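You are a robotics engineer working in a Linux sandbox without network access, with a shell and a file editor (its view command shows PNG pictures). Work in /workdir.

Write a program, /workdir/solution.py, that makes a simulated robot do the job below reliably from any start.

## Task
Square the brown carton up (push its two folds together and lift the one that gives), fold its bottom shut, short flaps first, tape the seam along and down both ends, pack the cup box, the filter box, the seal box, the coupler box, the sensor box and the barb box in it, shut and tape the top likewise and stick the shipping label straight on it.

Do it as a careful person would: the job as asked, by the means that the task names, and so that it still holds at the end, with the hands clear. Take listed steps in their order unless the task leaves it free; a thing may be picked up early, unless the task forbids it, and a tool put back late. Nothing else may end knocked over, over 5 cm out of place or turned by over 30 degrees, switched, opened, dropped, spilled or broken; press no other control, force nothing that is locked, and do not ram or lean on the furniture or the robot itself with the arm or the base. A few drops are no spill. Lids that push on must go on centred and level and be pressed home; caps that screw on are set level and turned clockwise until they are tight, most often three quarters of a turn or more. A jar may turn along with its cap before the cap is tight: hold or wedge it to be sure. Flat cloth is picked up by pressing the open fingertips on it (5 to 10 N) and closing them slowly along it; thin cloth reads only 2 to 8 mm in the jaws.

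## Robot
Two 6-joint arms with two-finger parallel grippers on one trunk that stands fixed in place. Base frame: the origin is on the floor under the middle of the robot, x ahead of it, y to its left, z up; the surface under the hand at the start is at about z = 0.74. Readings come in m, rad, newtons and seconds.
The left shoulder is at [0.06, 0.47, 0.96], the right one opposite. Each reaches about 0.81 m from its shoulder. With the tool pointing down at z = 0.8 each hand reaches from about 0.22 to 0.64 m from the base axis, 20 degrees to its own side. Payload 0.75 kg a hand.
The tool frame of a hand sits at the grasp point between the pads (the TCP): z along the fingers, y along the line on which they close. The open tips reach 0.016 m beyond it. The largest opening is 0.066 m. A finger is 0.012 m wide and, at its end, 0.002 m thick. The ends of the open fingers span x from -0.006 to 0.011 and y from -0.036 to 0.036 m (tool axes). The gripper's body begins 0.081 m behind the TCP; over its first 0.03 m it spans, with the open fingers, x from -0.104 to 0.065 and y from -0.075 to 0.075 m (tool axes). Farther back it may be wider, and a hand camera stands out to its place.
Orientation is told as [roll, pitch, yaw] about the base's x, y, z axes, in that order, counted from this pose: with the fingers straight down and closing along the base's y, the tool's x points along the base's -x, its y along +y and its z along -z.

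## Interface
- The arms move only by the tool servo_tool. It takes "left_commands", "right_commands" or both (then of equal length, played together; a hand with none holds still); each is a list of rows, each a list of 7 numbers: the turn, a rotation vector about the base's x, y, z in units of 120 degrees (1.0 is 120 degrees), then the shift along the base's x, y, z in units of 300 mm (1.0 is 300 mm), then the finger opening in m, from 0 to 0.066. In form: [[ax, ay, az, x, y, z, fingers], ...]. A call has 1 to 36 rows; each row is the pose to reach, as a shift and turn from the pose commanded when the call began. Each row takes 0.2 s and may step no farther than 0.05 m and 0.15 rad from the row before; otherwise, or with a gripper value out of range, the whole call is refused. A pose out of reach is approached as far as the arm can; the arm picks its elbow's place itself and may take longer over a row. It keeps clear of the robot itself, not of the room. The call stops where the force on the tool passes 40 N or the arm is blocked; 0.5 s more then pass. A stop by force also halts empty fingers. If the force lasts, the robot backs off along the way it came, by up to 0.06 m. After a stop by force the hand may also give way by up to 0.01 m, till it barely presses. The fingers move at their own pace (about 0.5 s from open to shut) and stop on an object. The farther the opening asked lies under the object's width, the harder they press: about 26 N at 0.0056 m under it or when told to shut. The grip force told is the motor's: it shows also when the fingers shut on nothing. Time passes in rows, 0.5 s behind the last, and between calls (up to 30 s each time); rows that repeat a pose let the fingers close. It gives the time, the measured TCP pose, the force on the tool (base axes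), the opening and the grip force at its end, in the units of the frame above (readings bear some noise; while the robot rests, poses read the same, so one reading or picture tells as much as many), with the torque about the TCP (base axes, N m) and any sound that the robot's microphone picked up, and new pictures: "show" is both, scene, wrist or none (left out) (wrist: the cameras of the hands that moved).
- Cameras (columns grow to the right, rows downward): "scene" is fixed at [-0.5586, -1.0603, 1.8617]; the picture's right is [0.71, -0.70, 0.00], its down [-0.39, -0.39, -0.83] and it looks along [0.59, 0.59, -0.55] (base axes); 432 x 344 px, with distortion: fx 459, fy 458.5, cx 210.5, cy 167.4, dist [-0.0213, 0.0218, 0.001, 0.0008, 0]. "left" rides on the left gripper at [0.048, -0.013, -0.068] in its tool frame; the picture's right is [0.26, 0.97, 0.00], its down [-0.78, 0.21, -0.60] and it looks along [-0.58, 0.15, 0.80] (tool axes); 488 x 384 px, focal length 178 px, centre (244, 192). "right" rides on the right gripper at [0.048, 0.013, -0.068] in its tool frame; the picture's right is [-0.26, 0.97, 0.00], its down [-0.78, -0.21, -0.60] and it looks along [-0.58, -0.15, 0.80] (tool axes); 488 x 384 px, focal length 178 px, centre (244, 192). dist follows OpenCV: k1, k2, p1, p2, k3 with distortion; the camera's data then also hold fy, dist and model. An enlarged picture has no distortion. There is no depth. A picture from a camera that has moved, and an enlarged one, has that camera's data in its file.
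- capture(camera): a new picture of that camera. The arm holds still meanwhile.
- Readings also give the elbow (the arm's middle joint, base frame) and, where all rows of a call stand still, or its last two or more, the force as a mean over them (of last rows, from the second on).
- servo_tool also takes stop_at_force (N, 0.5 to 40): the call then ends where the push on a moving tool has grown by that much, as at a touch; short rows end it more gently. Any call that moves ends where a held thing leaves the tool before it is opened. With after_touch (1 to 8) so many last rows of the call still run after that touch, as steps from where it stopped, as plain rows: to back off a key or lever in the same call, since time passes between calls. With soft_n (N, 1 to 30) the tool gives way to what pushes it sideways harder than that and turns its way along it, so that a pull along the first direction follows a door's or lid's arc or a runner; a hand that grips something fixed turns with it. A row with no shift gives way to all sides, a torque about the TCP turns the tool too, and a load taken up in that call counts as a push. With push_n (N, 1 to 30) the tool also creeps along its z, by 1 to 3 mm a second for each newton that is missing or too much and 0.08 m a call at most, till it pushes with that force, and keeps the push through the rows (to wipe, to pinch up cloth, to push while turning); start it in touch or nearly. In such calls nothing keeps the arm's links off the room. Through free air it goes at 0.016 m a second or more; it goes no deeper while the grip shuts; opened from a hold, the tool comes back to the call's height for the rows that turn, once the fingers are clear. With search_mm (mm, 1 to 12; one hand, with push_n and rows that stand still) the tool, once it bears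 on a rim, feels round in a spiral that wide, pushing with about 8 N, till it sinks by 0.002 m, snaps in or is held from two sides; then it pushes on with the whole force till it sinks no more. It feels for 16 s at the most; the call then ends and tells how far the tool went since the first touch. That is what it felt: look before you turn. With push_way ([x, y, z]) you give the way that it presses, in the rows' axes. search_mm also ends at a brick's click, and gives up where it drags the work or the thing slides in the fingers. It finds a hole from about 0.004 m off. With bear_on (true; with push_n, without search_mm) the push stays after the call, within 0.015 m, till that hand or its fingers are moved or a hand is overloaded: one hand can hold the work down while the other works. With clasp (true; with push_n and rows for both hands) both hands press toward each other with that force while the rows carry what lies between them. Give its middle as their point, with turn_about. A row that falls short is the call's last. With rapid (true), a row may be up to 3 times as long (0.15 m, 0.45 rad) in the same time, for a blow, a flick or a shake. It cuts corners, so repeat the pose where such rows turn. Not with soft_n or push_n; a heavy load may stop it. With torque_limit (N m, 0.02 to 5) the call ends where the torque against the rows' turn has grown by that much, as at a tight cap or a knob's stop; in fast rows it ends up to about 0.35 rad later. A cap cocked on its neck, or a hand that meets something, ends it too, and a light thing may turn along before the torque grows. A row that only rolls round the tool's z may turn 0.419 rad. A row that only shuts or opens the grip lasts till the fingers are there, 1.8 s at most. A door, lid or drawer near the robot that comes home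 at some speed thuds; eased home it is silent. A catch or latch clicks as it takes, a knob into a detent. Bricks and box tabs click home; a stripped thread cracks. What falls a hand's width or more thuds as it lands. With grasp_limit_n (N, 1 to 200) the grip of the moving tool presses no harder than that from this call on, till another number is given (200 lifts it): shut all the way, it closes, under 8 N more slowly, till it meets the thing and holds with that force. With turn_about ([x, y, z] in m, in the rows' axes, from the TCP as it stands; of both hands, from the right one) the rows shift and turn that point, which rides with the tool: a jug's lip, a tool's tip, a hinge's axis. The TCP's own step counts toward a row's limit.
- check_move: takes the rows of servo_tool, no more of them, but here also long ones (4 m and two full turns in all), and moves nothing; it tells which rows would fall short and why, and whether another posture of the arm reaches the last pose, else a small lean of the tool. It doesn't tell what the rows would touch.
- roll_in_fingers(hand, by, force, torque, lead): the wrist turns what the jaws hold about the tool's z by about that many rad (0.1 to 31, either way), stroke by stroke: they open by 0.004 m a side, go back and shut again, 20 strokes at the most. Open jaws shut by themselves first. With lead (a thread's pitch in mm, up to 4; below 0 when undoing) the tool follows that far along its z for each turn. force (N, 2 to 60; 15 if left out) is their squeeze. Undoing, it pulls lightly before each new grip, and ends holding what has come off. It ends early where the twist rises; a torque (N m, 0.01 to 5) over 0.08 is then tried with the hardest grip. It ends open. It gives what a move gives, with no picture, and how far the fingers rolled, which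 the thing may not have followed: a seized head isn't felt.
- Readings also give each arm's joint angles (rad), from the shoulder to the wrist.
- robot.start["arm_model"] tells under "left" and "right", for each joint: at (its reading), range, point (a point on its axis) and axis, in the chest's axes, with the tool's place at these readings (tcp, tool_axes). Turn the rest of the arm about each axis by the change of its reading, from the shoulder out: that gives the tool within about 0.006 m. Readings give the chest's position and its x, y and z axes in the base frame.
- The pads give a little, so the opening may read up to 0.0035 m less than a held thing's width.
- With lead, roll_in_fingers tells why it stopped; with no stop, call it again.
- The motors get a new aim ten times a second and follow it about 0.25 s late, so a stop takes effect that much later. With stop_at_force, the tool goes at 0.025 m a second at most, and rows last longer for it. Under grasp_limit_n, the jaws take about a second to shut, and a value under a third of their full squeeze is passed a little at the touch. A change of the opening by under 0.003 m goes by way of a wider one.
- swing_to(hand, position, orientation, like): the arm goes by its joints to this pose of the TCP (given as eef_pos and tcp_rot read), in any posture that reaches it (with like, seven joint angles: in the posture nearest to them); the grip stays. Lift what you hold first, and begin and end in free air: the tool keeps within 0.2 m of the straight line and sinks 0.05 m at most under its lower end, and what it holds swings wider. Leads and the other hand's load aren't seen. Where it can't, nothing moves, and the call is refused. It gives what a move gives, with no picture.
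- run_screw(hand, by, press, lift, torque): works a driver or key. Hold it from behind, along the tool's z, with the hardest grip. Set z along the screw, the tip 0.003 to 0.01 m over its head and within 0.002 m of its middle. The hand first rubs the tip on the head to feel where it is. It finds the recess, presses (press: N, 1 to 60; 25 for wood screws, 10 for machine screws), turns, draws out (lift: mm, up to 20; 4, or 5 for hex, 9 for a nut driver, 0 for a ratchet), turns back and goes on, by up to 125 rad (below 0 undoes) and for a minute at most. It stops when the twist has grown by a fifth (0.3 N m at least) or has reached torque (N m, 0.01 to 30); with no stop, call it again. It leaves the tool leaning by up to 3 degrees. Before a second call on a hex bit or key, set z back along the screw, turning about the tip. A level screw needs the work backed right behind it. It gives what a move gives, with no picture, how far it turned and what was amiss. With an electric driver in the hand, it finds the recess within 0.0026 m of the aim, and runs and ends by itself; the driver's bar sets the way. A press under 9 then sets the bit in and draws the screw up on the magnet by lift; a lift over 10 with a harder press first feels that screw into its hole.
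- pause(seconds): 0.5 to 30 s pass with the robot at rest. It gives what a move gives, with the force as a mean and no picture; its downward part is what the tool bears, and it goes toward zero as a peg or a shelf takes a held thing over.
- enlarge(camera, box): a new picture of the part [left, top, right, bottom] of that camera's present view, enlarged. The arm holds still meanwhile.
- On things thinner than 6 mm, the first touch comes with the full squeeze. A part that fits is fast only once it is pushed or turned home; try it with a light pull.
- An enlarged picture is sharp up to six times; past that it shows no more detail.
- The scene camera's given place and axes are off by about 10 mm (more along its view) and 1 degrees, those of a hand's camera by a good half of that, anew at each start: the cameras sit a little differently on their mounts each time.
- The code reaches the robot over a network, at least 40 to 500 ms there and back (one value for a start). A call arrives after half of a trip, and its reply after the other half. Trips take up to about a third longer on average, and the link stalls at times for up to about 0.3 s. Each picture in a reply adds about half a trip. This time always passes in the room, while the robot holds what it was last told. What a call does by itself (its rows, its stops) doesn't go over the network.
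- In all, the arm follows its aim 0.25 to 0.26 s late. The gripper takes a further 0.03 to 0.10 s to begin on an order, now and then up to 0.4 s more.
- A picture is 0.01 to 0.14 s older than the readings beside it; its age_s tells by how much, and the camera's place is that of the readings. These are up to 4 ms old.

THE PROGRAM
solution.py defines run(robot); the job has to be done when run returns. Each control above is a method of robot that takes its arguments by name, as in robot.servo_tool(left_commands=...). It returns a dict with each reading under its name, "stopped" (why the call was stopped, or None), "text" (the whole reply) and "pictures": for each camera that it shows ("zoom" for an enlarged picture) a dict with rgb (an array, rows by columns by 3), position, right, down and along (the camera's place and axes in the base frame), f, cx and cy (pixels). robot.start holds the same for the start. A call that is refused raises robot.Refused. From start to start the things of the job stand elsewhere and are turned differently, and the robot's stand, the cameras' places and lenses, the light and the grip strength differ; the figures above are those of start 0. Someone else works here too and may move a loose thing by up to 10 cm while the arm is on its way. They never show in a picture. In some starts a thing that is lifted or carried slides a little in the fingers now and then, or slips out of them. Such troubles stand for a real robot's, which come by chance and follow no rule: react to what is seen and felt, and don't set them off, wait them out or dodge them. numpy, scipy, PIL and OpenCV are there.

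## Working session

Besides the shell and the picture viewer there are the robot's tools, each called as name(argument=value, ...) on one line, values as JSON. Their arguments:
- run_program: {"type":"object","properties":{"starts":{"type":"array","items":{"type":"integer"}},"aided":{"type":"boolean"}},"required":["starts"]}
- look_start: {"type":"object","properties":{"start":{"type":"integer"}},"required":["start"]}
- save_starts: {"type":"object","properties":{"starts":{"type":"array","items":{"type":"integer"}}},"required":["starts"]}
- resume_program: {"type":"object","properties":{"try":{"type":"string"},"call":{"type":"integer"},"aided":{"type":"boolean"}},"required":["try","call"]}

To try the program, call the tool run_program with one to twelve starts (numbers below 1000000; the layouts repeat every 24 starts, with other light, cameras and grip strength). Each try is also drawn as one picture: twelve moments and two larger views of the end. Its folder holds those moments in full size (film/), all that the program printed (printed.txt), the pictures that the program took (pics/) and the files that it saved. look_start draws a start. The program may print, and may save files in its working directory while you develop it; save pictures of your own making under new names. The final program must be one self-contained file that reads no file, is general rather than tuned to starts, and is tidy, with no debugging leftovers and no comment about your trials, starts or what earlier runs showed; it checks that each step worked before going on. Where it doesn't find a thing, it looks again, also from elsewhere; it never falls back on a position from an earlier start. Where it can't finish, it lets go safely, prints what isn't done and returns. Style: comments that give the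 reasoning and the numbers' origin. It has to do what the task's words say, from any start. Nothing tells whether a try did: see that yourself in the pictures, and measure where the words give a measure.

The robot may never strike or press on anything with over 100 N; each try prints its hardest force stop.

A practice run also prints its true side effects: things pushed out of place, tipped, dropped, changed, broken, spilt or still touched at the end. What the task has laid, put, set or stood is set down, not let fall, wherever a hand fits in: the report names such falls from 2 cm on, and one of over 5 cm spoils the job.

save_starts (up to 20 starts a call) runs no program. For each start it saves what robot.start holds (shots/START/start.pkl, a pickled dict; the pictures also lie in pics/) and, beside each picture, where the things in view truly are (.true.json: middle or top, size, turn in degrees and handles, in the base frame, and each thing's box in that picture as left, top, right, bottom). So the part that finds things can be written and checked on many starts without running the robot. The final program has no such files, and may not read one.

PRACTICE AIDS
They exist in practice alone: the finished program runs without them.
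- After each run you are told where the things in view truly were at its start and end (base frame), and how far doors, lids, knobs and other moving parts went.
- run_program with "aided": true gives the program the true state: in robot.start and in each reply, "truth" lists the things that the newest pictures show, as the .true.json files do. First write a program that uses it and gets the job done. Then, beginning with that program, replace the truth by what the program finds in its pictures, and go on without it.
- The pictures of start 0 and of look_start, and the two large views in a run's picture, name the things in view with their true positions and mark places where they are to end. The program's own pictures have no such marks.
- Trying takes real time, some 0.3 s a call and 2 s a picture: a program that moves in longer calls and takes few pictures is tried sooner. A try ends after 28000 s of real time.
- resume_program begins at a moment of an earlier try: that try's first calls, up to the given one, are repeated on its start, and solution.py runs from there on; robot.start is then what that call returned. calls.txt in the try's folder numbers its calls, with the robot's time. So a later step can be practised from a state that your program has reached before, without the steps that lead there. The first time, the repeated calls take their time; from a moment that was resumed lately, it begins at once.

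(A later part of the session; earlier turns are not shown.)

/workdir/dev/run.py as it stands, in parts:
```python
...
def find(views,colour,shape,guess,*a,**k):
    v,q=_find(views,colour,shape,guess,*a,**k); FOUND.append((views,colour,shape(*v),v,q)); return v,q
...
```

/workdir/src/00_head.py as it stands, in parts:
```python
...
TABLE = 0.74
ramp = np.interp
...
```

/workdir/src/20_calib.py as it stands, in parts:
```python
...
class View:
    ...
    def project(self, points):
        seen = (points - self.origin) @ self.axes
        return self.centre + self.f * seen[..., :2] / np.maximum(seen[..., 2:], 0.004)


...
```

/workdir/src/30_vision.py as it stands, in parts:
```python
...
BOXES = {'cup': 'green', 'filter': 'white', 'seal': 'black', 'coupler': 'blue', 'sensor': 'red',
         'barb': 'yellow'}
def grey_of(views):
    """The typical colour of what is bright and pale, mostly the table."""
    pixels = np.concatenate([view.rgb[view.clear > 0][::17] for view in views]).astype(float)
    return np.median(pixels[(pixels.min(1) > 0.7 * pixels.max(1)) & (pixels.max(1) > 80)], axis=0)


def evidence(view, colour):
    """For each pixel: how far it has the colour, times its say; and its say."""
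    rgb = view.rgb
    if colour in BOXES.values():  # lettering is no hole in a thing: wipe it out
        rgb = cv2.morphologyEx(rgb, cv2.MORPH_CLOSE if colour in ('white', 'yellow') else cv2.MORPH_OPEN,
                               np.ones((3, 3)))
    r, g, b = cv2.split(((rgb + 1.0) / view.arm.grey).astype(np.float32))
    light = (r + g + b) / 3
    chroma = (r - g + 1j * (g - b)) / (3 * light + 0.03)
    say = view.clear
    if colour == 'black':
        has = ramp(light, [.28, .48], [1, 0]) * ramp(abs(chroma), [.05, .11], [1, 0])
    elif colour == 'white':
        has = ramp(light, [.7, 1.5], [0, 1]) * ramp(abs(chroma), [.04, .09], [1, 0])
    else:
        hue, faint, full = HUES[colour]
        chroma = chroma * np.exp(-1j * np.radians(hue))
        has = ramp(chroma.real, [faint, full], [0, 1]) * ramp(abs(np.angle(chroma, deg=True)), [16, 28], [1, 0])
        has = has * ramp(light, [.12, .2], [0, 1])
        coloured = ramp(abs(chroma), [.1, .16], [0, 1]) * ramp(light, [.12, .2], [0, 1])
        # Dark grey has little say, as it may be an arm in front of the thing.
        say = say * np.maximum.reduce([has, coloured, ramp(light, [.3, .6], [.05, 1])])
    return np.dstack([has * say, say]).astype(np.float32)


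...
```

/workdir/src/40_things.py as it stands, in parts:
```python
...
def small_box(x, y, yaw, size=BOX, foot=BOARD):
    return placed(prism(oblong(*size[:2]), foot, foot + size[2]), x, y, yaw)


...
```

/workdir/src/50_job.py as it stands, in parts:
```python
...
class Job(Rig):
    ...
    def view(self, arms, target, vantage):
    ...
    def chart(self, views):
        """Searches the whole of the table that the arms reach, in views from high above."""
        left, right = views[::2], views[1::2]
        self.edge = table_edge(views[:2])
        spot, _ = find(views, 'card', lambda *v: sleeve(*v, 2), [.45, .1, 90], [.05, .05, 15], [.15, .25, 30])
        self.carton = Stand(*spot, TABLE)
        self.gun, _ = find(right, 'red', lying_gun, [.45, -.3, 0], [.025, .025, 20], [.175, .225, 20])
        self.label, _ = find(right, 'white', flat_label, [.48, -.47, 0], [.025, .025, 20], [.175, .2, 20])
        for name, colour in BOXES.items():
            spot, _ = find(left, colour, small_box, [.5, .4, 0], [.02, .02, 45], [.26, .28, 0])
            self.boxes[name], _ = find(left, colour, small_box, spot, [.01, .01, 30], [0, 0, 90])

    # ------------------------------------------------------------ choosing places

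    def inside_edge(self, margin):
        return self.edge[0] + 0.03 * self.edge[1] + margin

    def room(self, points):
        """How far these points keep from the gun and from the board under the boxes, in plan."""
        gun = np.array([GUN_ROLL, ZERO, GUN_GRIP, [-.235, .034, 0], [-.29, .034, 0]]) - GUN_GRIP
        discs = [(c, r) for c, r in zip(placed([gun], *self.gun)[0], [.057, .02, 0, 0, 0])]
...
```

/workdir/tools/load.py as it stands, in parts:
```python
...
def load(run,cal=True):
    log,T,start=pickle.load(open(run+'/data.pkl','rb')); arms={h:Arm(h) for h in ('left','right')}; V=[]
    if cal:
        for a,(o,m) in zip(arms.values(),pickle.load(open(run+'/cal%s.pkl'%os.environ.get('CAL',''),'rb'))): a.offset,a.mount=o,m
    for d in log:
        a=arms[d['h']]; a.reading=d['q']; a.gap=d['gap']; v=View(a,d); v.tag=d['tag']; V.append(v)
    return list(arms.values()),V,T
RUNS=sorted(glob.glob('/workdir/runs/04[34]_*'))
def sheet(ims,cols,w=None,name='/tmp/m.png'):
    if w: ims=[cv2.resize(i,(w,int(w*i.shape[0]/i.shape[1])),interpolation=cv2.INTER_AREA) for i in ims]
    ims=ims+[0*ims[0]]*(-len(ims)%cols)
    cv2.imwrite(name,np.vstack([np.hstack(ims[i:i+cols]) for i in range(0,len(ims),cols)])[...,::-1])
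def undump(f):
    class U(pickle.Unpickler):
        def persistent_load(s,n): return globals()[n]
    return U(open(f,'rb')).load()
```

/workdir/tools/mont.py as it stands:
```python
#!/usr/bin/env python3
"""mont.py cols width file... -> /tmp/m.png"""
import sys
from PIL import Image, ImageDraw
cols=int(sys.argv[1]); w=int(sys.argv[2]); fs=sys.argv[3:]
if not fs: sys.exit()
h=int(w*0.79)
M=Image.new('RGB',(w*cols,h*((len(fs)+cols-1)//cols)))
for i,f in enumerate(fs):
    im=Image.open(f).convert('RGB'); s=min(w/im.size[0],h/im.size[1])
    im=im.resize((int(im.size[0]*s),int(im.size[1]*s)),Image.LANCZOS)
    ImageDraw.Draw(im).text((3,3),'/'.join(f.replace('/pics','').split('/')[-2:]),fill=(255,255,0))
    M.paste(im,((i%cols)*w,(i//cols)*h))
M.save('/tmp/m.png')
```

```bash
cd /workdir && cat dev/cfg.py dev/dev.py dev/run.py tools/build.sh tools/o.sh tools/load.py; ls runs | tail -30; df -h . | tail -1; free -m
```

```text
plan='job.tape(); rest(5)'
# ================= development layer
import sys,os,pickle,shutil,time,json
np.set_printoptions(precision=3,suppress=True,linewidth=200)
class Spy:
    """wraps the robot: counts calls, keeps the truth"""
    def __init__(s,robot,n=0):
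        s.r=robot; s.n=n; s.T={}; s.start=robot.start; s.Refused=robot.Refused; s.take(robot.start)
        s.real=sys.stdout; sys.stdout=open('out.txt','w',buffering=1); shutil.copy('/workdir/solution.py','sol.py')
    def take(s,r):
        for t in r.get('truth',[]): s.T[t['name'].replace('brown carton ','')]=t
        if 't' in r: s.last=r
        ex=[l for l in r['text'].split('\n') if l and not l.startswith(('left','right','chest','t:','taken')) and 'times;' not in l]
        if len(ex)==1 and 'heard' in ex[0]: print(' '+ex[0].replace('heard: ','').replace('rip','r').replace(', ',''),end='')
        elif ex: print('  [%d]'%s.n,'; '.join(ex).replace('heard: ',''),end='' if len(ex)==1 and 'heard' in ex[0] else '\n')
        return r
    def __getattr__(s,k):
        def f(**kw):
            s.n+=1; return s.take(getattr(s.r,k)(**kw))
        return f
def dump(obj,f):
    class P(pickle.Pickler):
        def persistent_id(s,o): return o.__name__ if isinstance(o,type) and o.__module__==Arm.__module__ else None
    with open(f,'wb') as h: P(h).dump(obj)
def undump(f):
    class U(pickle.Unpickler):
        def persistent_load(s,n): return globals()[n]
    return U(open(f,'rb')).load()
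import glob,traceback
CFG=dict(plan=None,stop=None,zoom=True,fine=())
exec(open('/workdir/dev/cfg.py').read(),CFG)
START=int(os.getcwd().split('start')[-1].split('_')[0]); RUN=os.path.basename(os.getcwd())
HOOK='survey slide_flat crack_open open_sleeve stand_up bring_to_gun fold_short_flaps fold_long_flaps take_gun run_tape put_gun_back turn_back turn_over spread_flaps pack take_label lay_label press_label stick_label'.split()
def w180(a,m=180): return (a+m/2)%m-m/2
def mm(v): return ' '.join('%.0f'%(1e3*x) for x in v)
def zoom(job,c=None,half=.22,tag=''):
    p=job.scene
    if c is None: c=np.r_[job.carton.spot[:2],max(.8,job.carton.rim)]
    v=np.asarray(c)-p['position']; z=v@p['along']; u=p['cx']+p['f']*(v@p['right'])/z; w=p['cy']+p['f']*(v@p['down'])/z; h=half*p['f']/z
    r=job.robot.enlarge(camera='scene',box=[int(max(0,u-h)),int(max(0,w-h*.8)),int(min(432,u+h)),int(min(344,w+h*.8))])
    im=r['pictures']['zoom']['rgb'][...,::-1].copy(); os.makedirs('z',exist_ok=True); cv2.imwrite('z/%03d_%s.jpg'%(job.robot.n,tag),im)
    return {t['name'].replace('brown carton ',''):t for t in r.get('truth',[])}
TOLD={}
def tell(job,T):
    s=''
    def new(k,v):
        old=TOLD.get(k); TOLD[k]=v; return '' if v==old else v
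    if 'brown carton' in T: t=T['brown carton']; s+=new('c',' C %s y%.0f t%.0f'%(mm(t['centre']),t['yaw'],t['tilt']))
    for k in('bottom','top'):
        v=['%.0f'%T[n]['now'] if n in T else '-' for n in('%s %s flap'%(w,k) for w in('left','right','front','back'))]
        if set(v)-{'-','0'}: s+=new(k,' %s[%s]'%(k[0],' '.join(v) if set(v)-{'-','90','89'} else 'shut'))
    if 'left wall' in T: s+=new('sq',' sq%.0f'%T['left wall']['now'] if abs(T['left wall']['now']-89)>2.5 else ' sq')
    if 'shipping label' in T and T['shipping label']['centre'][1]>-.33: t=T['shipping label']; s+=' label %s y%.0f t%.0f %s'%(mm(t['centre']),t['yaw'],t['tilt'],t['foot_top_z'])
    if job.right.holds=='tape gun' and 'handles' in T.get('red tape gun',{}): s+=' GUN %.0f %.0f d%.0f p%.0f'%tuple(trueseat(job,T)*[1e3,1e3,1,1])
    return s
def trueseat(job,T):
    t=T['red tape gun']; p,R=job.right.now()[:2]; h=(np.array(t['handles'][0])-p)@R; d=(np.array(t['centre'])-t['handles'][0])@R
    droop=np.degrees(np.arcsin(np.clip(d[2]/.0935,-1,1))); pry=heading(d)+np.degrees(np.arctan2(.017,.0935*cos(droop)))
    o,G=seated_gun(0,0,droop,pry); e=h-o-G@[-.235,.034,0]
    return np.array([e[0],e[2],droop,pry])
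def closeup(job,arm,c,half,tag=''):
    v=job.look([arm])[0]; u=v.project(c); h=half*v.f/((c-v.origin)@v.axes[:,2])
    r=job.robot.enlarge(camera=arm.name,box=[int(max(0,u[0]-h)),int(max(0,u[1]-h*.8)),int(min(488,u[0]+h)),int(min(384,u[1]+h*.8))])
    p=r['pictures']['zoom']; os.makedirs('c',exist_ok=True); cv2.imwrite('c/%03d_%s.jpg'%(job.robot.n,tag),p['rgb'][...,::-1].copy()); dump((View(arm,p),v,job.carton),'c/%03d_%s.pkl'%(job.robot.n,tag))
    print('closeup',p['rgb'].shape,p['f'],p['cx'],p['cy'],u.round(),np.round(p['along']@v.axes,2))
def keep(job):
    d={k:v for k,v in job.__dict__.items() if k!='robot'}
    dump((d,job.robot.n,job.robot.T,job.robot.last['t'],np.r_[job.robot.last['left_joint angles'],job.robot.last['right_joint angles']]),'/workdir/states/%s_%d.pkl'%(RUN,job.robot.n))
def hook(name):
    f=getattr(Job,name)
    def g(job,*a,**k):
        try: r=f(job,*a,**k)
        except Mishap as e:
            print('!! %s: %s'%(name,e)); zoom(job,tag='MISHAP_'+name); keep(job); raise
        s=tell(job,zoom(job,tag=name)) if CFG['zoom'] and (name!='pack' or a[0]=='barb') else ''
        print('[%d] %.0fs %s%s'%(job.robot.n,job.robot.last['t'],name,s)); keep(job)
        if name=='survey': pickle.dump((job.robot.T,job.edge),open('/workdir/states/lay%d.pk'%(START%24),'wb')) if job.robot.T else 0
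        if CFG['stop']==name: raise SystemExit
        return r
    setattr(Job,name,g)
for n in HOOK: hook(n)
_find=find; FOUND=[]
def find(views,colour,shape,guess,*a,**k):
    v,q=_find(views,colour,shape,guess,*a,**k); FOUND.append((views,colour,shape(*v),v,q)); return v,q
_seek=Job.seek
def seek(job,name,*a,**k):
    FOUND.clear()
    try: return _seek(job,name,*a,**k)
    finally:
      if FOUND:
        views,colour,faces,v,q=FOUND[-1]; T=job.robot.T; s=''
        t=T.get({'carton':'brown carton inside','tape gun':'red tape gun','label':'shipping label'}.get(name,name))
        if t and name!='carton':
            c=np.array(t['handles'][0])+.052*yawed(t['yaw'])[:,0] if name=='tape gun' else np.array(t['centre']); s=' err %s %.0f°'%(mm(v[:2]-c[:2]),w180(v[2]-t['yaw'],90))
        if len(FOUND)>1 or CFG.get('loud'): print('   see %s: %s %s q%s%s'%(name,mm(v[:2]),np.round(v[2:]),' '.join('%.2f'%f[4] for f in FOUND),s))
        os.makedirs('v',exist_ok=True)
        dump((views,colour,faces,v,q,T),'v/%03d_%s.pkl'%(job.robot.n,name.split()[0]))
        for i,w in enumerate(views):
            im=w.rgb[...,::-1].copy(); cv2.polylines(im,[w.project(f).round().astype(np.int32) for f in faces],True,(0,255,0),1); cv2.imwrite('v/%03d_%s%d.jpg'%(job.robot.n,name.split()[0],i),im)
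Job.seek=seek
_ss=Job.see_seat
def see_seat(job):
    FOUND.clear()
    try: _ss(job)
    finally:
        t=trueseat(job,job.robot.T) if 'red tape gun' in job.robot.T else np.zeros(4); os.makedirs('v',exist_ok=True); dump((FOUND[-1][0],job.right.now(),t),'v/%03d_seat.pkl'%job.robot.n)
        print('   seat %.0f %.0f d%.1f p%.1f'%tuple(job.seat*[1e3,1e3,1,1]),'true %.0f %.0f d%.1f p%.1f'%tuple(t*[1e3,1e3,1,1]),'q%.2f'%FOUND[-1][4])
Job.see_seat=see_seat
_taped=taped; NT=[0]
def taped(view,c):
    NT[0]+=1; os.makedirs('v',exist_ok=True); dump((view,c),'v/t%d_seam.pkl'%NT[0]); cv2.imwrite('v/t%d_seam.jpg'%NT[0],view.rgb[...,::-1].copy()); return _taped(view,c)
OFF=open('/workdir/solution.py').read().split('\n').index('# '+'-'*64+' the job')
_play=Rig.play
def play(job,tracks,rest=0):
    f=sys._getframe(1)
    while f.f_code.co_name in('move','grip','travel','approach','reach','park','glide'): f=f.f_back
    n=len(next(iter(tracks.values()))); m=CFG.get('chunk',999)
    if f.f_code.co_name in CFG['fine'] and n>m*1.4:
        for i in range(0,n,m): play1(job,{a:t[i:i+m] for a,t in tracks.items()},rest*(i+m>=n),f)
    else: play1(job,tracks,rest,f)
def play1(job,tracks,rest,f):
    try: _play(job,tracks,rest)
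    finally:
        s=''; fine=f.f_code.co_name in CFG['fine']
        for a in tracks:
            n=a.now(); p,R=a.chain(a.posture.q)[:2]; e=n.p+n.R@a.point-p-R@a.point; dq=abs(a.reading+a.offset-a.posture.q).max()
            if fine or (norm(e)>.012 or dq>.2) and f.f_lineno>OFF: s+=' %s %s dq%.2f g%.0f'%(a.name[0],mm(e),dq,1e3*a.gap)
        if fine: s+=tell(job,zoom(job,tag=str(f.f_lineno-OFF)))
        if s: print('    [%d] %s:%d%s'%(job.robot.n,f.f_code.co_name,f.f_lineno-OFF,s))
Rig.play=play
_run=globals().get('run')
def run(robot):
    robot=Spy(robot); t0=time.time()
    Job.scene=robot.start['pictures'].get('scene') or pickle.load(open('/workdir/states/scene%d.pkl'%START,'rb'))
    if robot.start['t']==0: pickle.dump({k:v for k,v in Job.scene.items() if k!='rgb'},open('/workdir/states/scene%d.pkl'%START,'wb'))
    try:
        if robot.start['t']==0 and _run and not CFG['plan']: return _run(robot)
        job=Job(robot)
        if robot.start['t']>0:
            q=np.r_[robot.start['left_joint angles'],robot.start['right_joint angles']]
            S=[undump(f) for f in sorted(glob.glob('/workdir/states/*_start%d_*.pkl'%START))[::-1]]
            d,robot.n,T,t,q1=min(S,key=lambda s:abs(s[3]-robot.start['t'])+100*abs(q-s[4]).max()); job.__dict__.update(d); robot.T={**T,**robot.T}
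            for a in job.arms:
                for k,v in Arm(a.name).__dict__.items(): a.__dict__.setdefault(k,v)
                if len(a.command)==2: a.command=Pose(*a.command,a.posture.gap)
            print('resumed',robot.n,'dt %.1f dq %.3f'%(t-robot.start['t'],abs(q-q1).max()))
        plan=CFG['plan']
        if isinstance(plan,dict): plan=plan[START]
        if isinstance(plan,str): exec(plan,{**globals(),'job':job,'self':job,'rest':lambda k:[f() for _,f in job.steps()[k:]]})
        else: [f() for _,f in job.steps()]
    except SystemExit: pass
    except Mishap as e: print('MISHAP',e)
    except Exception: print(traceback.format_exc()[-900:])
    finally: print('real %.0fs'%(time.time()-t0))
#!/bin/bash
cd /workdir
if [ "$1" = final ]; then cat src/*.py > solution.py; else cat src/*.py dev/dev.py ${1:-dev/run.py} > solution.py; fi
python3 -c "import ast;ast.parse(open('solution.py').read())"
#!/bin/bash
# o.sh [run-glob] [cols] [width] [picture-glob]: out.txt of the last run(s) and a montage
cd /workdir/runs; n=$(ls -d * | tail -1 | cut -c1-3); g=${1:-.}; [ "$g" = . ] && g="${n}_*"
for d in $g; do echo "== $d"; sed "s/ [bt]\[[-0 ]*\]//g; s/ dq0.0[012]//g" $d/out.txt | cut -c1-150; done; rm -f /tmp/m.png; /workdir/tools/mont.py ${2:-5} ${3:-300} $(for d in $g; do ls $d/${4:-z/*}.jpg 2>/dev/null; done)
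import glob,pickle,sys,time,os
exec(''.join(open(f).read() for f in sorted(glob.glob('/workdir/src/*.py'))))
np.set_printoptions(precision=2,suppress=True,linewidth=200)
def load(run,cal=True):
    log,T,start=pickle.load(open(run+'/data.pkl','rb')); arms={h:Arm(h) for h in ('left','right')}; V=[]
    if cal:
        for a,(o,m) in zip(arms.values(),pickle.load(open(run+'/cal%s.pkl'%os.environ.get('CAL',''),'rb'))): a.offset,a.mount=o,m
    for d in log:
        a=arms[d['h']]; a.reading=d['q']; a.gap=d['gap']; v=View(a,d); v.tag=d['tag']; V.append(v)
    return list(arms.values()),V,T
RUNS=sorted(glob.glob('/workdir/runs/04[34]_*'))
def sheet(ims,cols,w=None,name='/tmp/m.png'):
    if w: ims=[cv2.resize(i,(w,int(w*i.shape[0]/i.shape[1])),interpolation=cv2.INTER_AREA) for i in ims]
    ims=ims+[0*ims[0]]*(-len(ims)%cols)
    cv2.imwrite(name,np.vstack([np.hstack(ims[i:i+cols]) for i in range(0,len(ims),cols)])[...,::-1])
def undump(f):
    class U(pickle.Unpickler):
        def persistent_load(s,n): return globals()[n]
    return U(open(f,'rb')).load()
044_start2
044_start21
044_start23
044_start5
044_start7
044_start8
045_start20
046_start20
047_start20
048_start20
049_start20
050_start20
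051_start20
052_start20
053_start20
054_start20
055_start20
056_start20
057_start20
058_start20
059_start20
060_start0
060_start11
060_start19
060_start2
060_start5
060_start8
061_start5
062_start5
063_start5
/dev/vda        252G  2.7G   79G   4% /
               total        used        free      shared  buff/cache   available
Mem:            3984         318        3711          13         157        3666
Swap:              0           0           0
```

```bash
cd /workdir && tail -12 runs/063_start5/out.txt | cut -c1-200; ls runs/063_start5/v | tail -20; cat tools/tchart.py; python3 tools/mont.py 3 488 runs/063_start5/v/*seal*.jpg runs/063_start5/v/*filter*.jpg runs/063_start5/v/*cup*.jpg; ls runs/060_start5/pics | head
```

```text
   tape [23 26 33 34 35 35 36 36 32 32 15 12] 0.69
   tape [35 35 34 35 40 40 39 38 36 24 17  7] 0.69
TAPE True
[210] 600s turn_back C 363 20 869 y-88 t90 t[- -0 - -]
[222] 644s turn_over C 499 19 790 y-91 t90 t[-0 -0 - 1]
[243] 706s spread_flaps C 496 16 790 y-93 t90 t[-32 - -44 -44]
[253] 737s pack
[264] 772s pack
   see seal box: 448 176 [78.] q0.15 0.23 0.15 0.25 0.15 0.28 err -95 -148 14°
!! pack: the seal box is not to be seen as it should be
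MISHAP the seal box is not to be seen as it should be
real 396s
213_carton0.jpg
213_carton1.jpg
226_carton.pkl
226_carton0.jpg
226_carton1.jpg
241_carton.pkl
241_carton0.jpg
241_carton1.jpg
245_cup.pkl
245_cup0.jpg
255_filter.pkl
255_filter0.jpg
270_seal.pkl
270_seal0.jpg
270_seal1.jpg
270_seal2.jpg
t1_seam.jpg
t1_seam.pkl
t2_seam.jpg
t2_seam.pkl
exec(open('/workdir/tools/load.py').read())
def w180(a,m=180): return (a+m/2)%m-m/2
_find=find
def find(*a,**k):
    t0=time.time(); v,q=_find(*a,**k); Q.append(q); TT.append(time.time()-t0); return v,q
for run in RUNS[int(sys.argv[1])::int(sys.argv[2])]:
    arms,V,T=load(run); Q=[];TT=[]
    for a in arms: a.grey=grey_of([v for v in V if v.arm is a and v.tag=='cal'])
    J=Job.__new__(Job); J.boxes={}; C=[v for v in V if v.tag=='cal']
    t0=time.time(); J.chart(C[:2]+C[-2:]); s=run[-7:]+' %.0fs'%(time.time()-t0)
    def e(v,c,yaw,q): return '(%.0f %.0f %.0f° q%.2f)'%(*(1e3*(v[:2]-np.array(c)[:2])),w180(v[2]-yaw),q)
    t=T['brown carton']; s+=' flat'+e(J.carton.spot,t['centre'],t['yaw'],Q[0])
    t=T['red tape gun']; s+=' gun'+e(J.gun,np.array(t['handles'][0])+.052*yawed(t['yaw'])[:,0],t['yaw'],Q[1])
    t=T['shipping label']; s+=' label'+e(J.label,t['centre'],t['yaw']+90,Q[2])+'\n   '
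    for i,n in enumerate(BOXES): t=T[n+' box']; s+=' '+n[:3]+e(J.boxes[n],t['centre'],t['yaw'],Q[4+2*i])
    print(s,flush=True)
000_left.json
000_left.png
000_right.json
000_right.png
000_scene.json
000_scene.png
005_left.json
005_left.png
006_right.json
006_right.png
```

View /tmp/m.png

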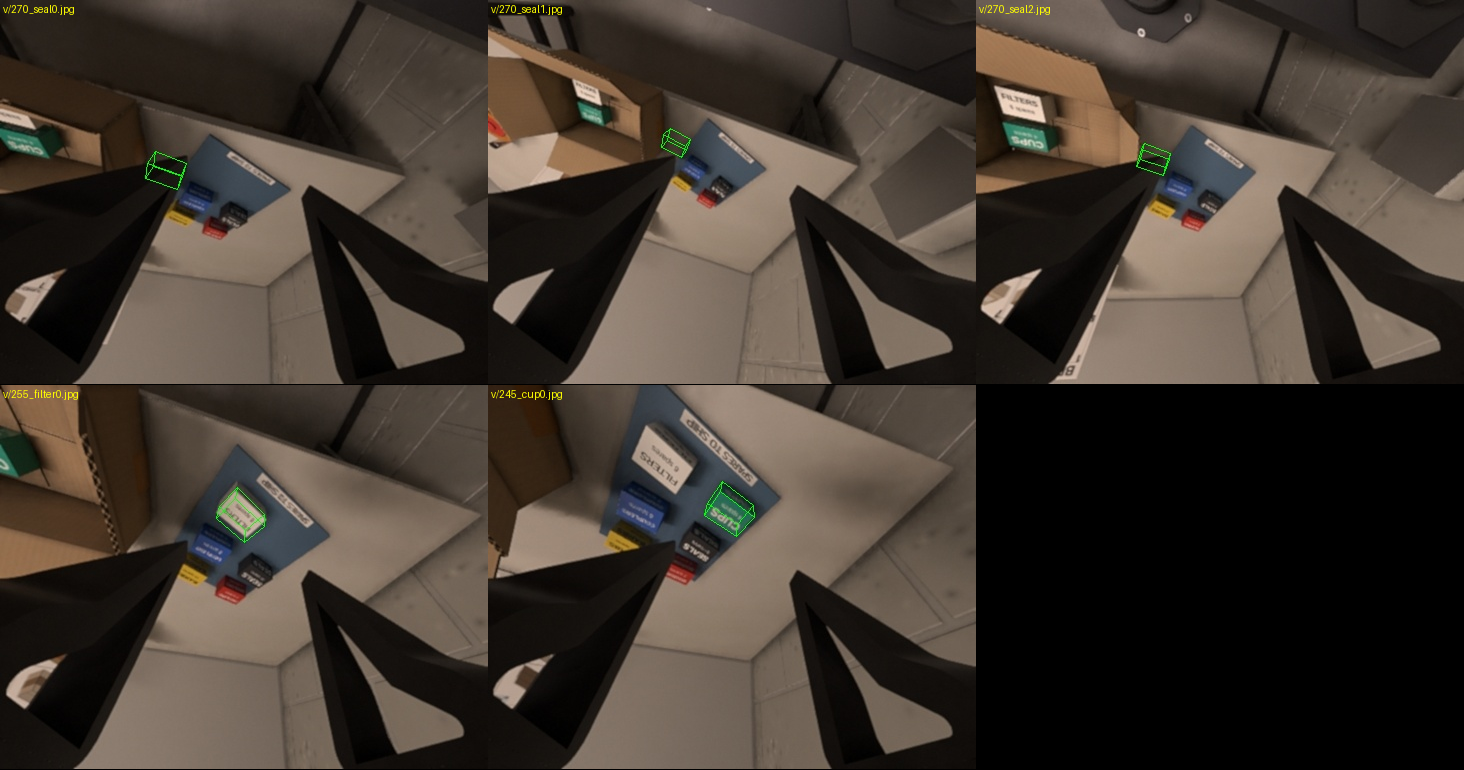

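```bash
cd /workdir && cat > /tmp/a.py <<'E'
exec(open('/workdir/tools/load.py').read())
d,n,T,t,q=undump('states/063_start5_264.pkl')
print(d['boxes']); print({k:v['centre'] for k,v in T.items() if 'box' in k or 'board' in k})
views,colour,faces,v,q,T=undump('runs/063_start5/v/270_seal.pkl')
v2=undump('runs/063_start5/v/255_filter.pkl')[0]+undump('runs/063_start5/v/245_cup.pkl')[0]
t=T['seal box']
for w in views+v2:
    print(find([w],'black',small_box,[*t['centre'][:2],t['yaw']],[.015,.015,30],np.array([0,0,90])), w.arm.grey)
sheet([np.dstack([evidence(w,'black')[...,0]*255]*3).astype(np.uint8)//2+w.rgb//2 for w in views+v2],3)
E
python3 /tmp/a.py
```

```text
{'cup': array([ 0.48,  0.36, 67.71]), 'filter': array([ 0.44,  0.27, 60.08]), 'seal': array([ 0.33,  0.29, 86.63]), 'coupler': array([ 0.51,  0.24, 69.7 ]), 'sensor': array([ 0.62,  0.29, 67.85]), 'barb': array([ 0.58,  0.21, 62.76])}
{'cup box': [0.439, -0.037, 0.765], 'filter box': [0.382, -0.028, 0.765], 'seal box': [0.543, 0.324, 0.765], 'coupler box': [0.504, 0.236, 0.765], 'sensor box': [0.616, 0.291, 0.765], 'barb box': [0.577, 0.203, 0.765], 'parts board': [0.516, 0.283, 0.744]}
(array([   0.56,    0.32, -113.81]), np.float64(0.39789091745581373)) [155. 137. 121.]
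(array([   0.56,    0.32, -119.95]), np.float64(0.3351927513695289)) [155. 137. 121.]
(array([   0.55,    0.33, -118.32]), np.float64(0.306884864474656)) [155. 137. 121.]
(array([   0.55,    0.32, -108.91]), np.float64(0.47408759272245704)) [155. 137. 121.]
(array([   0.55,    0.32, -114.41]), np.float64(0.44863359078938503)) [155. 137. 121.]
```

View /tmp/m.png

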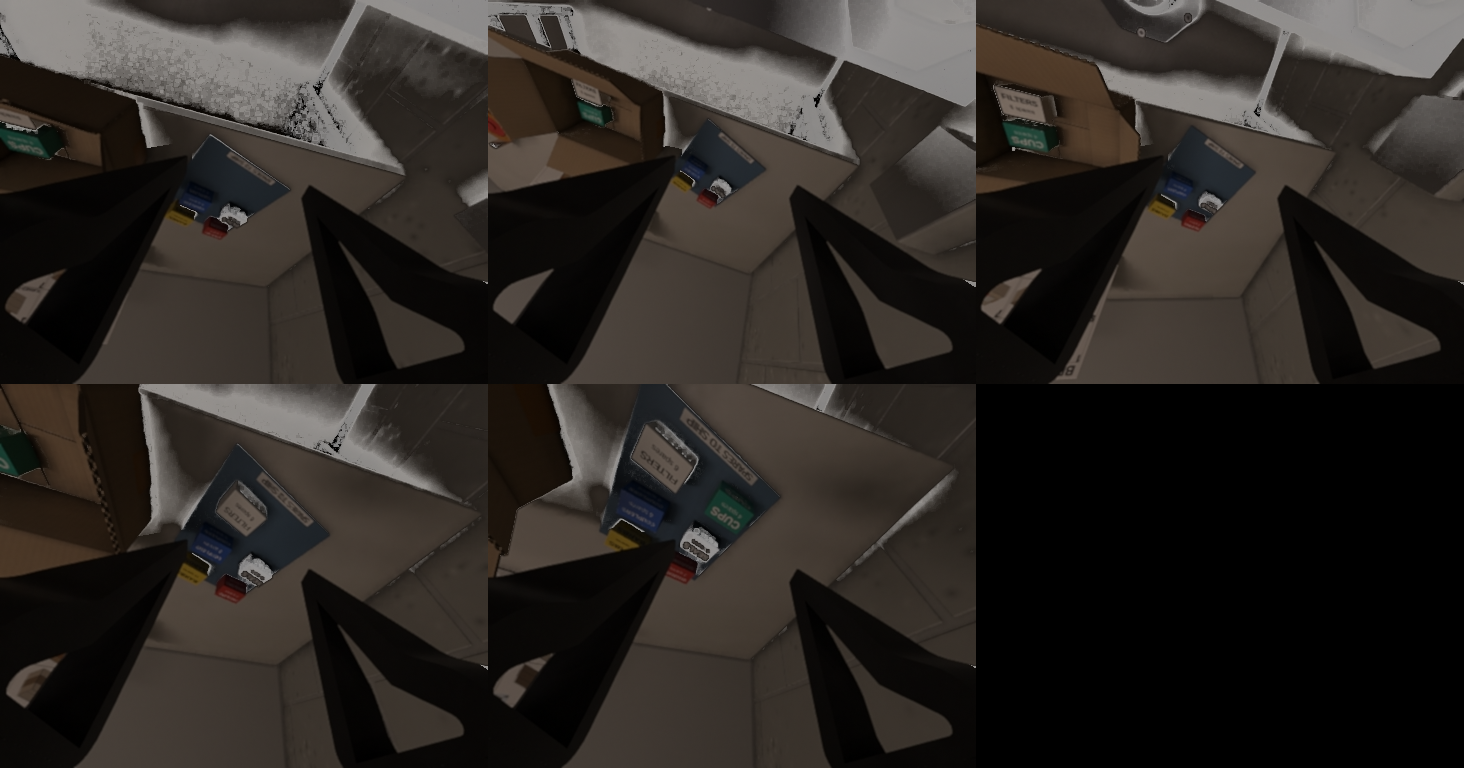

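```bash
cd /workdir && ls runs/04[34]_*/data.pkl | wc -l; ls runs/*/v/*{cup,filter,seal,coupler,sensor,barb}.pkl | wc -l; cat dev/collect.py; cat tools/tvis.py; python3 - <<'E'
exec(open('/workdir/tools/load.py').read())
arms,V,T=load(RUNS[0]); print([(v.tag,v.arm.name[0]) for v in V if v.tag!='cal'])
E
```

```text
12
16
def run(robot):
    robot=Spy(robot); rig=Rig(robot); log=[]
    for a in rig.arms: rig.anchor(a)
    S=[[0.8, 0.2, 1.1, -0.0, 1.8, 0.8], [-0.3, 0.3, 2.0, 1.5, 1.2, 0.4], [0.7, 0.4, 1.4, 2.7, -0.4, -1.4], [0.6, 0.4, 1.7, 2.8, 0.3, 0.2], [0.7, 0.6, 0.9, 2.5, -1.4, 1.0], [1.0, -0.1, 2.1, 1.7, -0.4, 1.2], [0.6, 0.4, 1.8, -0.4, -0.3, 2.5], [-0.3, 0.2, 2.0, -1.8, -1.1, 1.7], [0.4, 0.4, 1.5, -2.0, -0.9, 1.4], [0.7, 0.0, 2.0, -0.5, 0.2, 1.5], [1.1, -0.1, 2.2, -1.7, 1.0, 0.3], [0.9, 0.2, 2.1, -1.7, 0.9, -0.8], [0.2, 0.3, 1.6, -2.0, -0.9, -2.4], [1.1, 0.0, 1.7, 2.5, -1.1, -2.7], [0.3, -0.1, 1.6, -0.1, 1.4, 0.3]]
    def snap(arms,tag):
        for a in arms:
            e=a.reading-a.posture.q
            if abs(e).max()>.012: print(tag,a.name,a.posture.q,e)
            r=robot.capture(camera=a.name); log.append(dict(h=a.name,q=a.reading,gap=a.gap,tag=tag,**r['pictures'][a.name]))
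    for q in S:
        rig.travel({a:Posture(np.array(q),WIDE) for a in rig.arms},.9); snap(rig.arms,'cal')
    T=robot.T
    def above(a,c,h):
        c=np.array(c); z=unit(unit((c-a.shoulder)*[1,1,0])*.35-UP); P=Pose(c-h*z,axes(z,-EX),WIDE); return Posture(a.solve(P),WIDE)
    L,R=rig.arms
    for (l,hl),(r,hr) in ((('brown carton',.25),('brown carton',.3)),(('parts board',.22),('red tape gun',.2)),(('seal box',.12),('shipping label',.13))):
        rig.travel({L:above(L,np.array(T[l]['centre'])+[0,.05*(l==r),0],hl),R:above(R,np.array(T[r]['centre'])-[0,.12*(l==r),0],hr)},.9); snap([L],l); snap([R],r)
    pickle.dump((log,T,robot.start),open('data.pkl','wb')); print('t',robot.last['t'])
exec(open('/workdir/tools/load.py').read())
circ=lambda r:r*np.c_[cos(np.arange(0,360,20)),sin(np.arange(0,360,20))]
for run in RUNS[:int(sys.argv[1])]:
    arms,V,T=load(run)
    for a in arms: a.grey=grey_of([v for v in V if v.arm is a and v.tag=='cal'])
    t0=time.time(); e=table_edge(V[:2]); print(run[-7:],'edge',np.round(e,3),'%.1fs'%(time.time()-t0))
    t=T['brown carton']; c=np.array(t['centre'])+.08*yawed(t['yaw'])[:,0]; g=np.r_[c[:2],t['yaw'],.748,.386,.256]
    for a in arms:
        x,q=find([v for v in V if v.arm is a],'card',lambda x,y,w,z,l,b:placed(prism(oblong(l,b),0,z)[:1],x,y,w),g,[.01,.01,2,.005,.005,.005]); print('  flat',a.name[0],((x-g)*[1e3,1e3,1,1e3,1e3,1e3]).round(1),'%.2f'%q)
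    t=T['red tape gun']; c=np.array(t['handles'][0]); g=np.r_[c[:2],t['yaw'],.12,.03,.784,.129,.0225,.038,.795]
    x,q=find([v for v in V if v.arm is arms[1]],'red',lambda x,y,w,l,b,z,hx,hy,r,hz:placed(prism(oblong(l,b),2*.769-z,z)+prism(circ(r)+[hx,hy],0,hz)[:1],x,y,w),g,[.01,.01,2]+[.003]*7); print('  gun',((x-g)*([1e3,1e3,1]+[1e3]*7)).round(1),'%.2f'%q)
[('brown carton', 'l'), ('brown carton', 'r'), ('parts board', 'l'), ('red tape gun', 'r'), ('seal box', 'l'), ('shipping label', 'r')]
```

```bash
cd /workdir && ls runs/060_start8; cat runs/060_start8/printed.txt | tail -5 | cut -c1-600; grep -n -i -A6 "slipped" runs/060_start8/out.txt | head -30 | cut -c1-220; grep -n -B2 -A8 "!!" runs/060_start2/out.txt | cut -c1-200
```

```text
calls.txt
film
film.png
out.txt
pics
printed.txt
sol.py
solution.py
v
z
20:!! take_gun: the tape gun slipped out
21:Trying to shut and tape the bottom: the tape gun slipped out.
22-    [143] let_go:681 l 9 -9 21 dq0.03 g66
23-    [144] let_go:685 l 10 -8 26 dq0.04 g66
24-    [146] let_go:690 l 11 -8 26 dq0.08 g66
25-   see carton: 398 43 [149.  56.  53.] q0.86
26-    [154] fold_short_flaps:403 l -4 -9 13 dq0.02 g50 r 4 5 20 dq0.03 g59
27-    [155] fold_short_flaps:405 r 4 11 40 dq0.05 g59
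30-[233] 605s pack
31-[243] 631s pack
32:!! pack: the coupler box is not in the hand
33-Trying to pack the coupler box: the coupler box is not in the hand.
34-   see coupler box: 566 518 [-52.] q-0.01 0.71 err -4 1 1°
35-[264] 676s pack
36-[274] 700s pack
37-[285] 726s pack carton 490 94 790 y-93 t90 b[90 - - -] t[-32 -31 -43 -43] sq88
38-   see carton: 407 99 [ 88. -35. -45.] q0.70 0.70 0.74 0.74 0.77
39-[302] 763s bring_to_gun carton 505 23 790 y-44 t90 t[-11 -11 -43 -43] sq88
40-   see carton: 450 -35 [137. -16. -43.] q0.79
```

```bash
cd /workdir && python3 - <<'E'
import re
p='src/30_vision.py'; s=open(p).read()
old=s[s.index("    rgb = view.rgb\n"):s.index("    light = (r + g + b) / 3")]
s=s.replace(old,"    r, g, b = cv2.split(((view.rgb + 1.0) / view.arm.grey).astype(np.float32))\n")
s=s.replace("""    return np.dstack([has * say, say]).astype(np.float32)
""","""    if colour in BOXES.values():  # lettering, some 10 mm high, is no hole in a thing: fill it in
        size = 1 + 2 * round(0.005 * view.f / max(0.1, view.origin[2] - TABLE - 0.04))
        has = cv2.morphologyEx(has, cv2.MORPH_CLOSE, cv2.getStructuringElement(cv2.MORPH_ELLIPSE, (size, size)))
    return np.dstack([has * say, say]).astype(np.float32)
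""")
open(p,'w').write(s)
p='src/50_job.py'; s=open(p).read()
old=s[s.index("        for name, colour in BOXES.items():\n            spot, _ = find(left"):s.index("    # ------------------------------------------------------------ choosing places")]
s=s.replace(old,"""        # Shadows and the floor can pass for black or white, so the bright colours show where the board is.
        board = np.median([find(left, colour, small_box, [.5, .4, 0], [.02, .02, 45], [.26, .28, 0])[0]
                           for colour in ('green', 'red', 'yellow')], axis=0) * [1, 1, 0]
        for name, colour in BOXES.items():
            spot, _ = find(left, colour, small_box, board, [.02, .02, 45], [.16, .16, 0])
            self.boxes[name], _ = find(left, colour, small_box, spot, [.01, .01, 30], [0, 0, 90])

""")
open(p,'w').write(s)
E
cat > tools/tbox.py <<'E'
exec(open('/workdir/tools/load.py').read())
def w180(a,m=180): return (a+m/2)%m-m/2
E={n:[] for n in BOXES}
def test(w,T,names):
    for n in names:
        t=T[n+' box']; c=np.array(t['centre']); u=w.project(c).astype(int)
        if not (20<u[0]<470 and 20<u[1]<360 and w.clear[u[1]-12:u[1]+12,u[0]-12:u[0]+12].all()): continue
        v,q=find([w],BOXES[n],small_box,[c[0]+.005,c[1]-.005,t['yaw']+10],[.015,.015,30],np.array([0,0,90]))
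        E[n].append([*(1e3*(v[:2]-c[:2])),w180(v[2]-t['yaw'],90),q])
for run in RUNS:
    arms,V,T=load(run)
    for a in arms: a.grey=grey_of([v for v in V if v.arm is a and v.tag=='cal'])
    for w in V:
        if w.tag in('parts board','seal box'): test(w,T,BOXES)
for n in BOXES:
    for f in glob.glob('runs/*/v/*_%s.pkl'%n):
        views,colour,faces,v,q,T=undump(f); test(views[0],T,list(BOXES)[list(BOXES).index(n):])
for n,e in E.items(): e=np.array(e); print(n,len(e),'mean',e.mean(0),'sd',e.std(0),'maxyaw %.0f'%abs(e[:,2]).max(),'q',np.sort(e[:,3])[:5])
E
python3 tools/tbox.py
```

```text
cup 24 mean [ 0.54 -0.21  0.93  0.87] sd [4.34 4.89 5.33 0.07] maxyaw 26 q [0.58 0.82 0.82 0.83 0.83]
filter 22 mean [ 8.95 -1.29  0.2   0.48] sd [9.48 5.56 2.9  0.15] maxyaw 11 q [0.17 0.2  0.31 0.31 0.36]
seal 33 mean [ 3.26  0.32 -0.41  0.69] sd [4.5  5.43 3.   0.1 ] maxyaw 12 q [0.42 0.51 0.55 0.56 0.59]
coupler 26 mean [ 1.54 -0.05  1.05  0.86] sd [4.54 4.13 5.97 0.07] maxyaw 30 q [0.62 0.65 0.79 0.82 0.82]
sensor 30 mean [-1.2   1.06  0.65  0.85] sd [3.95 4.3  2.64 0.06] maxyaw 11 q [0.65 0.75 0.8  0.8  0.81]
barb 24 mean [-1.14  1.32  0.19  0.84] sd [5.06 3.87 3.35 0.04] maxyaw 12 q [0.76 0.77 0.79 0.79 0.8 ]
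```

```bash
cd /workdir && python3 - <<'E'
p='src/30_vision.py'; s=open(p).read()
s=s.replace("""    say = view.clear
    if colour == 'black':""","""    say = view.clear

    def disc(width):
        size = 1 + 2 * round(width / 2 * view.f / max(0.1, view.origin[2] - TABLE - 0.04))
        return cv2.getStructuringElement(cv2.MORPH_ELLIPSE, (size, size))

    if colour == 'black':""")
s=s.replace("""    elif colour == 'white':
        has = ramp(light, [.7, 1.5], [0, 1]) * ramp(abs(chroma), [.04, .09], [1, 0])
""","""    elif colour == 'white':  # in light or shade, the table has about 0.7 of a white thing's brightness
        brightest = np.maximum(cv2.dilate(cv2.blur(light, (3, 3)), disc(0.04)), 0.8)
        has = ramp(light / brightest, [.7, .9], [0, 1]) * ramp(abs(chroma), [.04, .09], [1, 0])
""")
s=s.replace("""        size = 1 + 2 * round(0.005 * view.f / max(0.1, view.origin[2] - TABLE - 0.04))
        has = cv2.morphologyEx(has, cv2.MORPH_CLOSE, cv2.getStructuringElement(cv2.MORPH_ELLIPSE, (size, size)))
""","""        has = cv2.morphologyEx(has, cv2.MORPH_CLOSE, disc(0.011))
""")
open(p,'w').write(s)
p='tools/tbox.py'; s=open(p).read()
s=s.replace("find([w],BOXES[n],small_box,","find([w],BOXES[n],(lambda *v:small_box(*v)[:1]) if n=='filter' else small_box,")
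s=s.replace("E={n:[] for n in BOXES}","E={n:[] for n in [*BOXES,'label']}; IM=[]")
s=s.replace("        E[n].append(","""        if n in sys.argv and q<float(sys.argv[1]) or abs(w180(v[2]-t['yaw'],90))>9:
            im=w.rgb.copy(); cv2.polylines(im,[w.project(f).round().astype(np.int32) for f in small_box(*v)],True,(0,255,0),1)
            ev=np.dstack([evidence(w,BOXES[n])[...,0]*255]*3).astype(np.uint8)
            for i in (im,ev): IM.append(cv2.resize(cv2.getRectSubPix(i,(100,100),tuple(map(float,u))),(180,180)))
        E[n].append(""")
s=s.replace("        if w.tag in(","""        if w.tag=='shipping label':
            t=T['shipping label']; c=np.array(t['centre']); v,q=find([w],'white',flat_label,[c[0]+.005,c[1]-.005,t['yaw']+95],[.02,.02,15]); E['label'].append([*(1e3*(v[:2]-c[:2])),w180(v[2]-t['yaw'],90),q])
        if w.tag in(""")
s+="if IM: sheet(IM[:40],8)\n"
open(p,'w').write(s)
E
python3 tools/tbox.py .55 filter seal
```

```text
cup 24 mean [ 0.55 -0.22  0.92  0.87] sd [4.34 4.9  5.33 0.07] maxyaw 26 q [0.58 0.82 0.82 0.83 0.83]
filter 22 mean [ 0.91 -0.3   0.17  0.81] sd [4.26 4.5  0.78 0.07] maxyaw 2 q [0.69 0.69 0.71 0.72 0.75]
seal 33 mean [ 3.27  0.29 -0.37  0.69] sd [4.51 5.42 2.92 0.1 ] maxyaw 12 q [0.42 0.51 0.55 0.56 0.59]
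coupler 26 mean [ 1.55 -0.05  1.06  0.86] sd [4.53 4.13 5.97 0.07] maxyaw 30 q [0.62 0.65 0.79 0.82 0.82]
sensor 30 mean [-1.2   1.06  0.65  0.85] sd [3.95 4.3  2.64 0.06] maxyaw 11 q [0.65 0.75 0.8  0.8  0.81]
barb 24 mean [-1.13  1.33  0.22  0.84] sd [5.07 3.85 3.34 0.04] maxyaw 12 q [0.76 0.77 0.79 0.79 0.8 ]
label 12 mean [ 0.31 -0.22 -0.18  0.92] sd [6.92 3.64 0.74 0.02] maxyaw 2 q [0.89 0.89 0.91 0.91 0.92]
```

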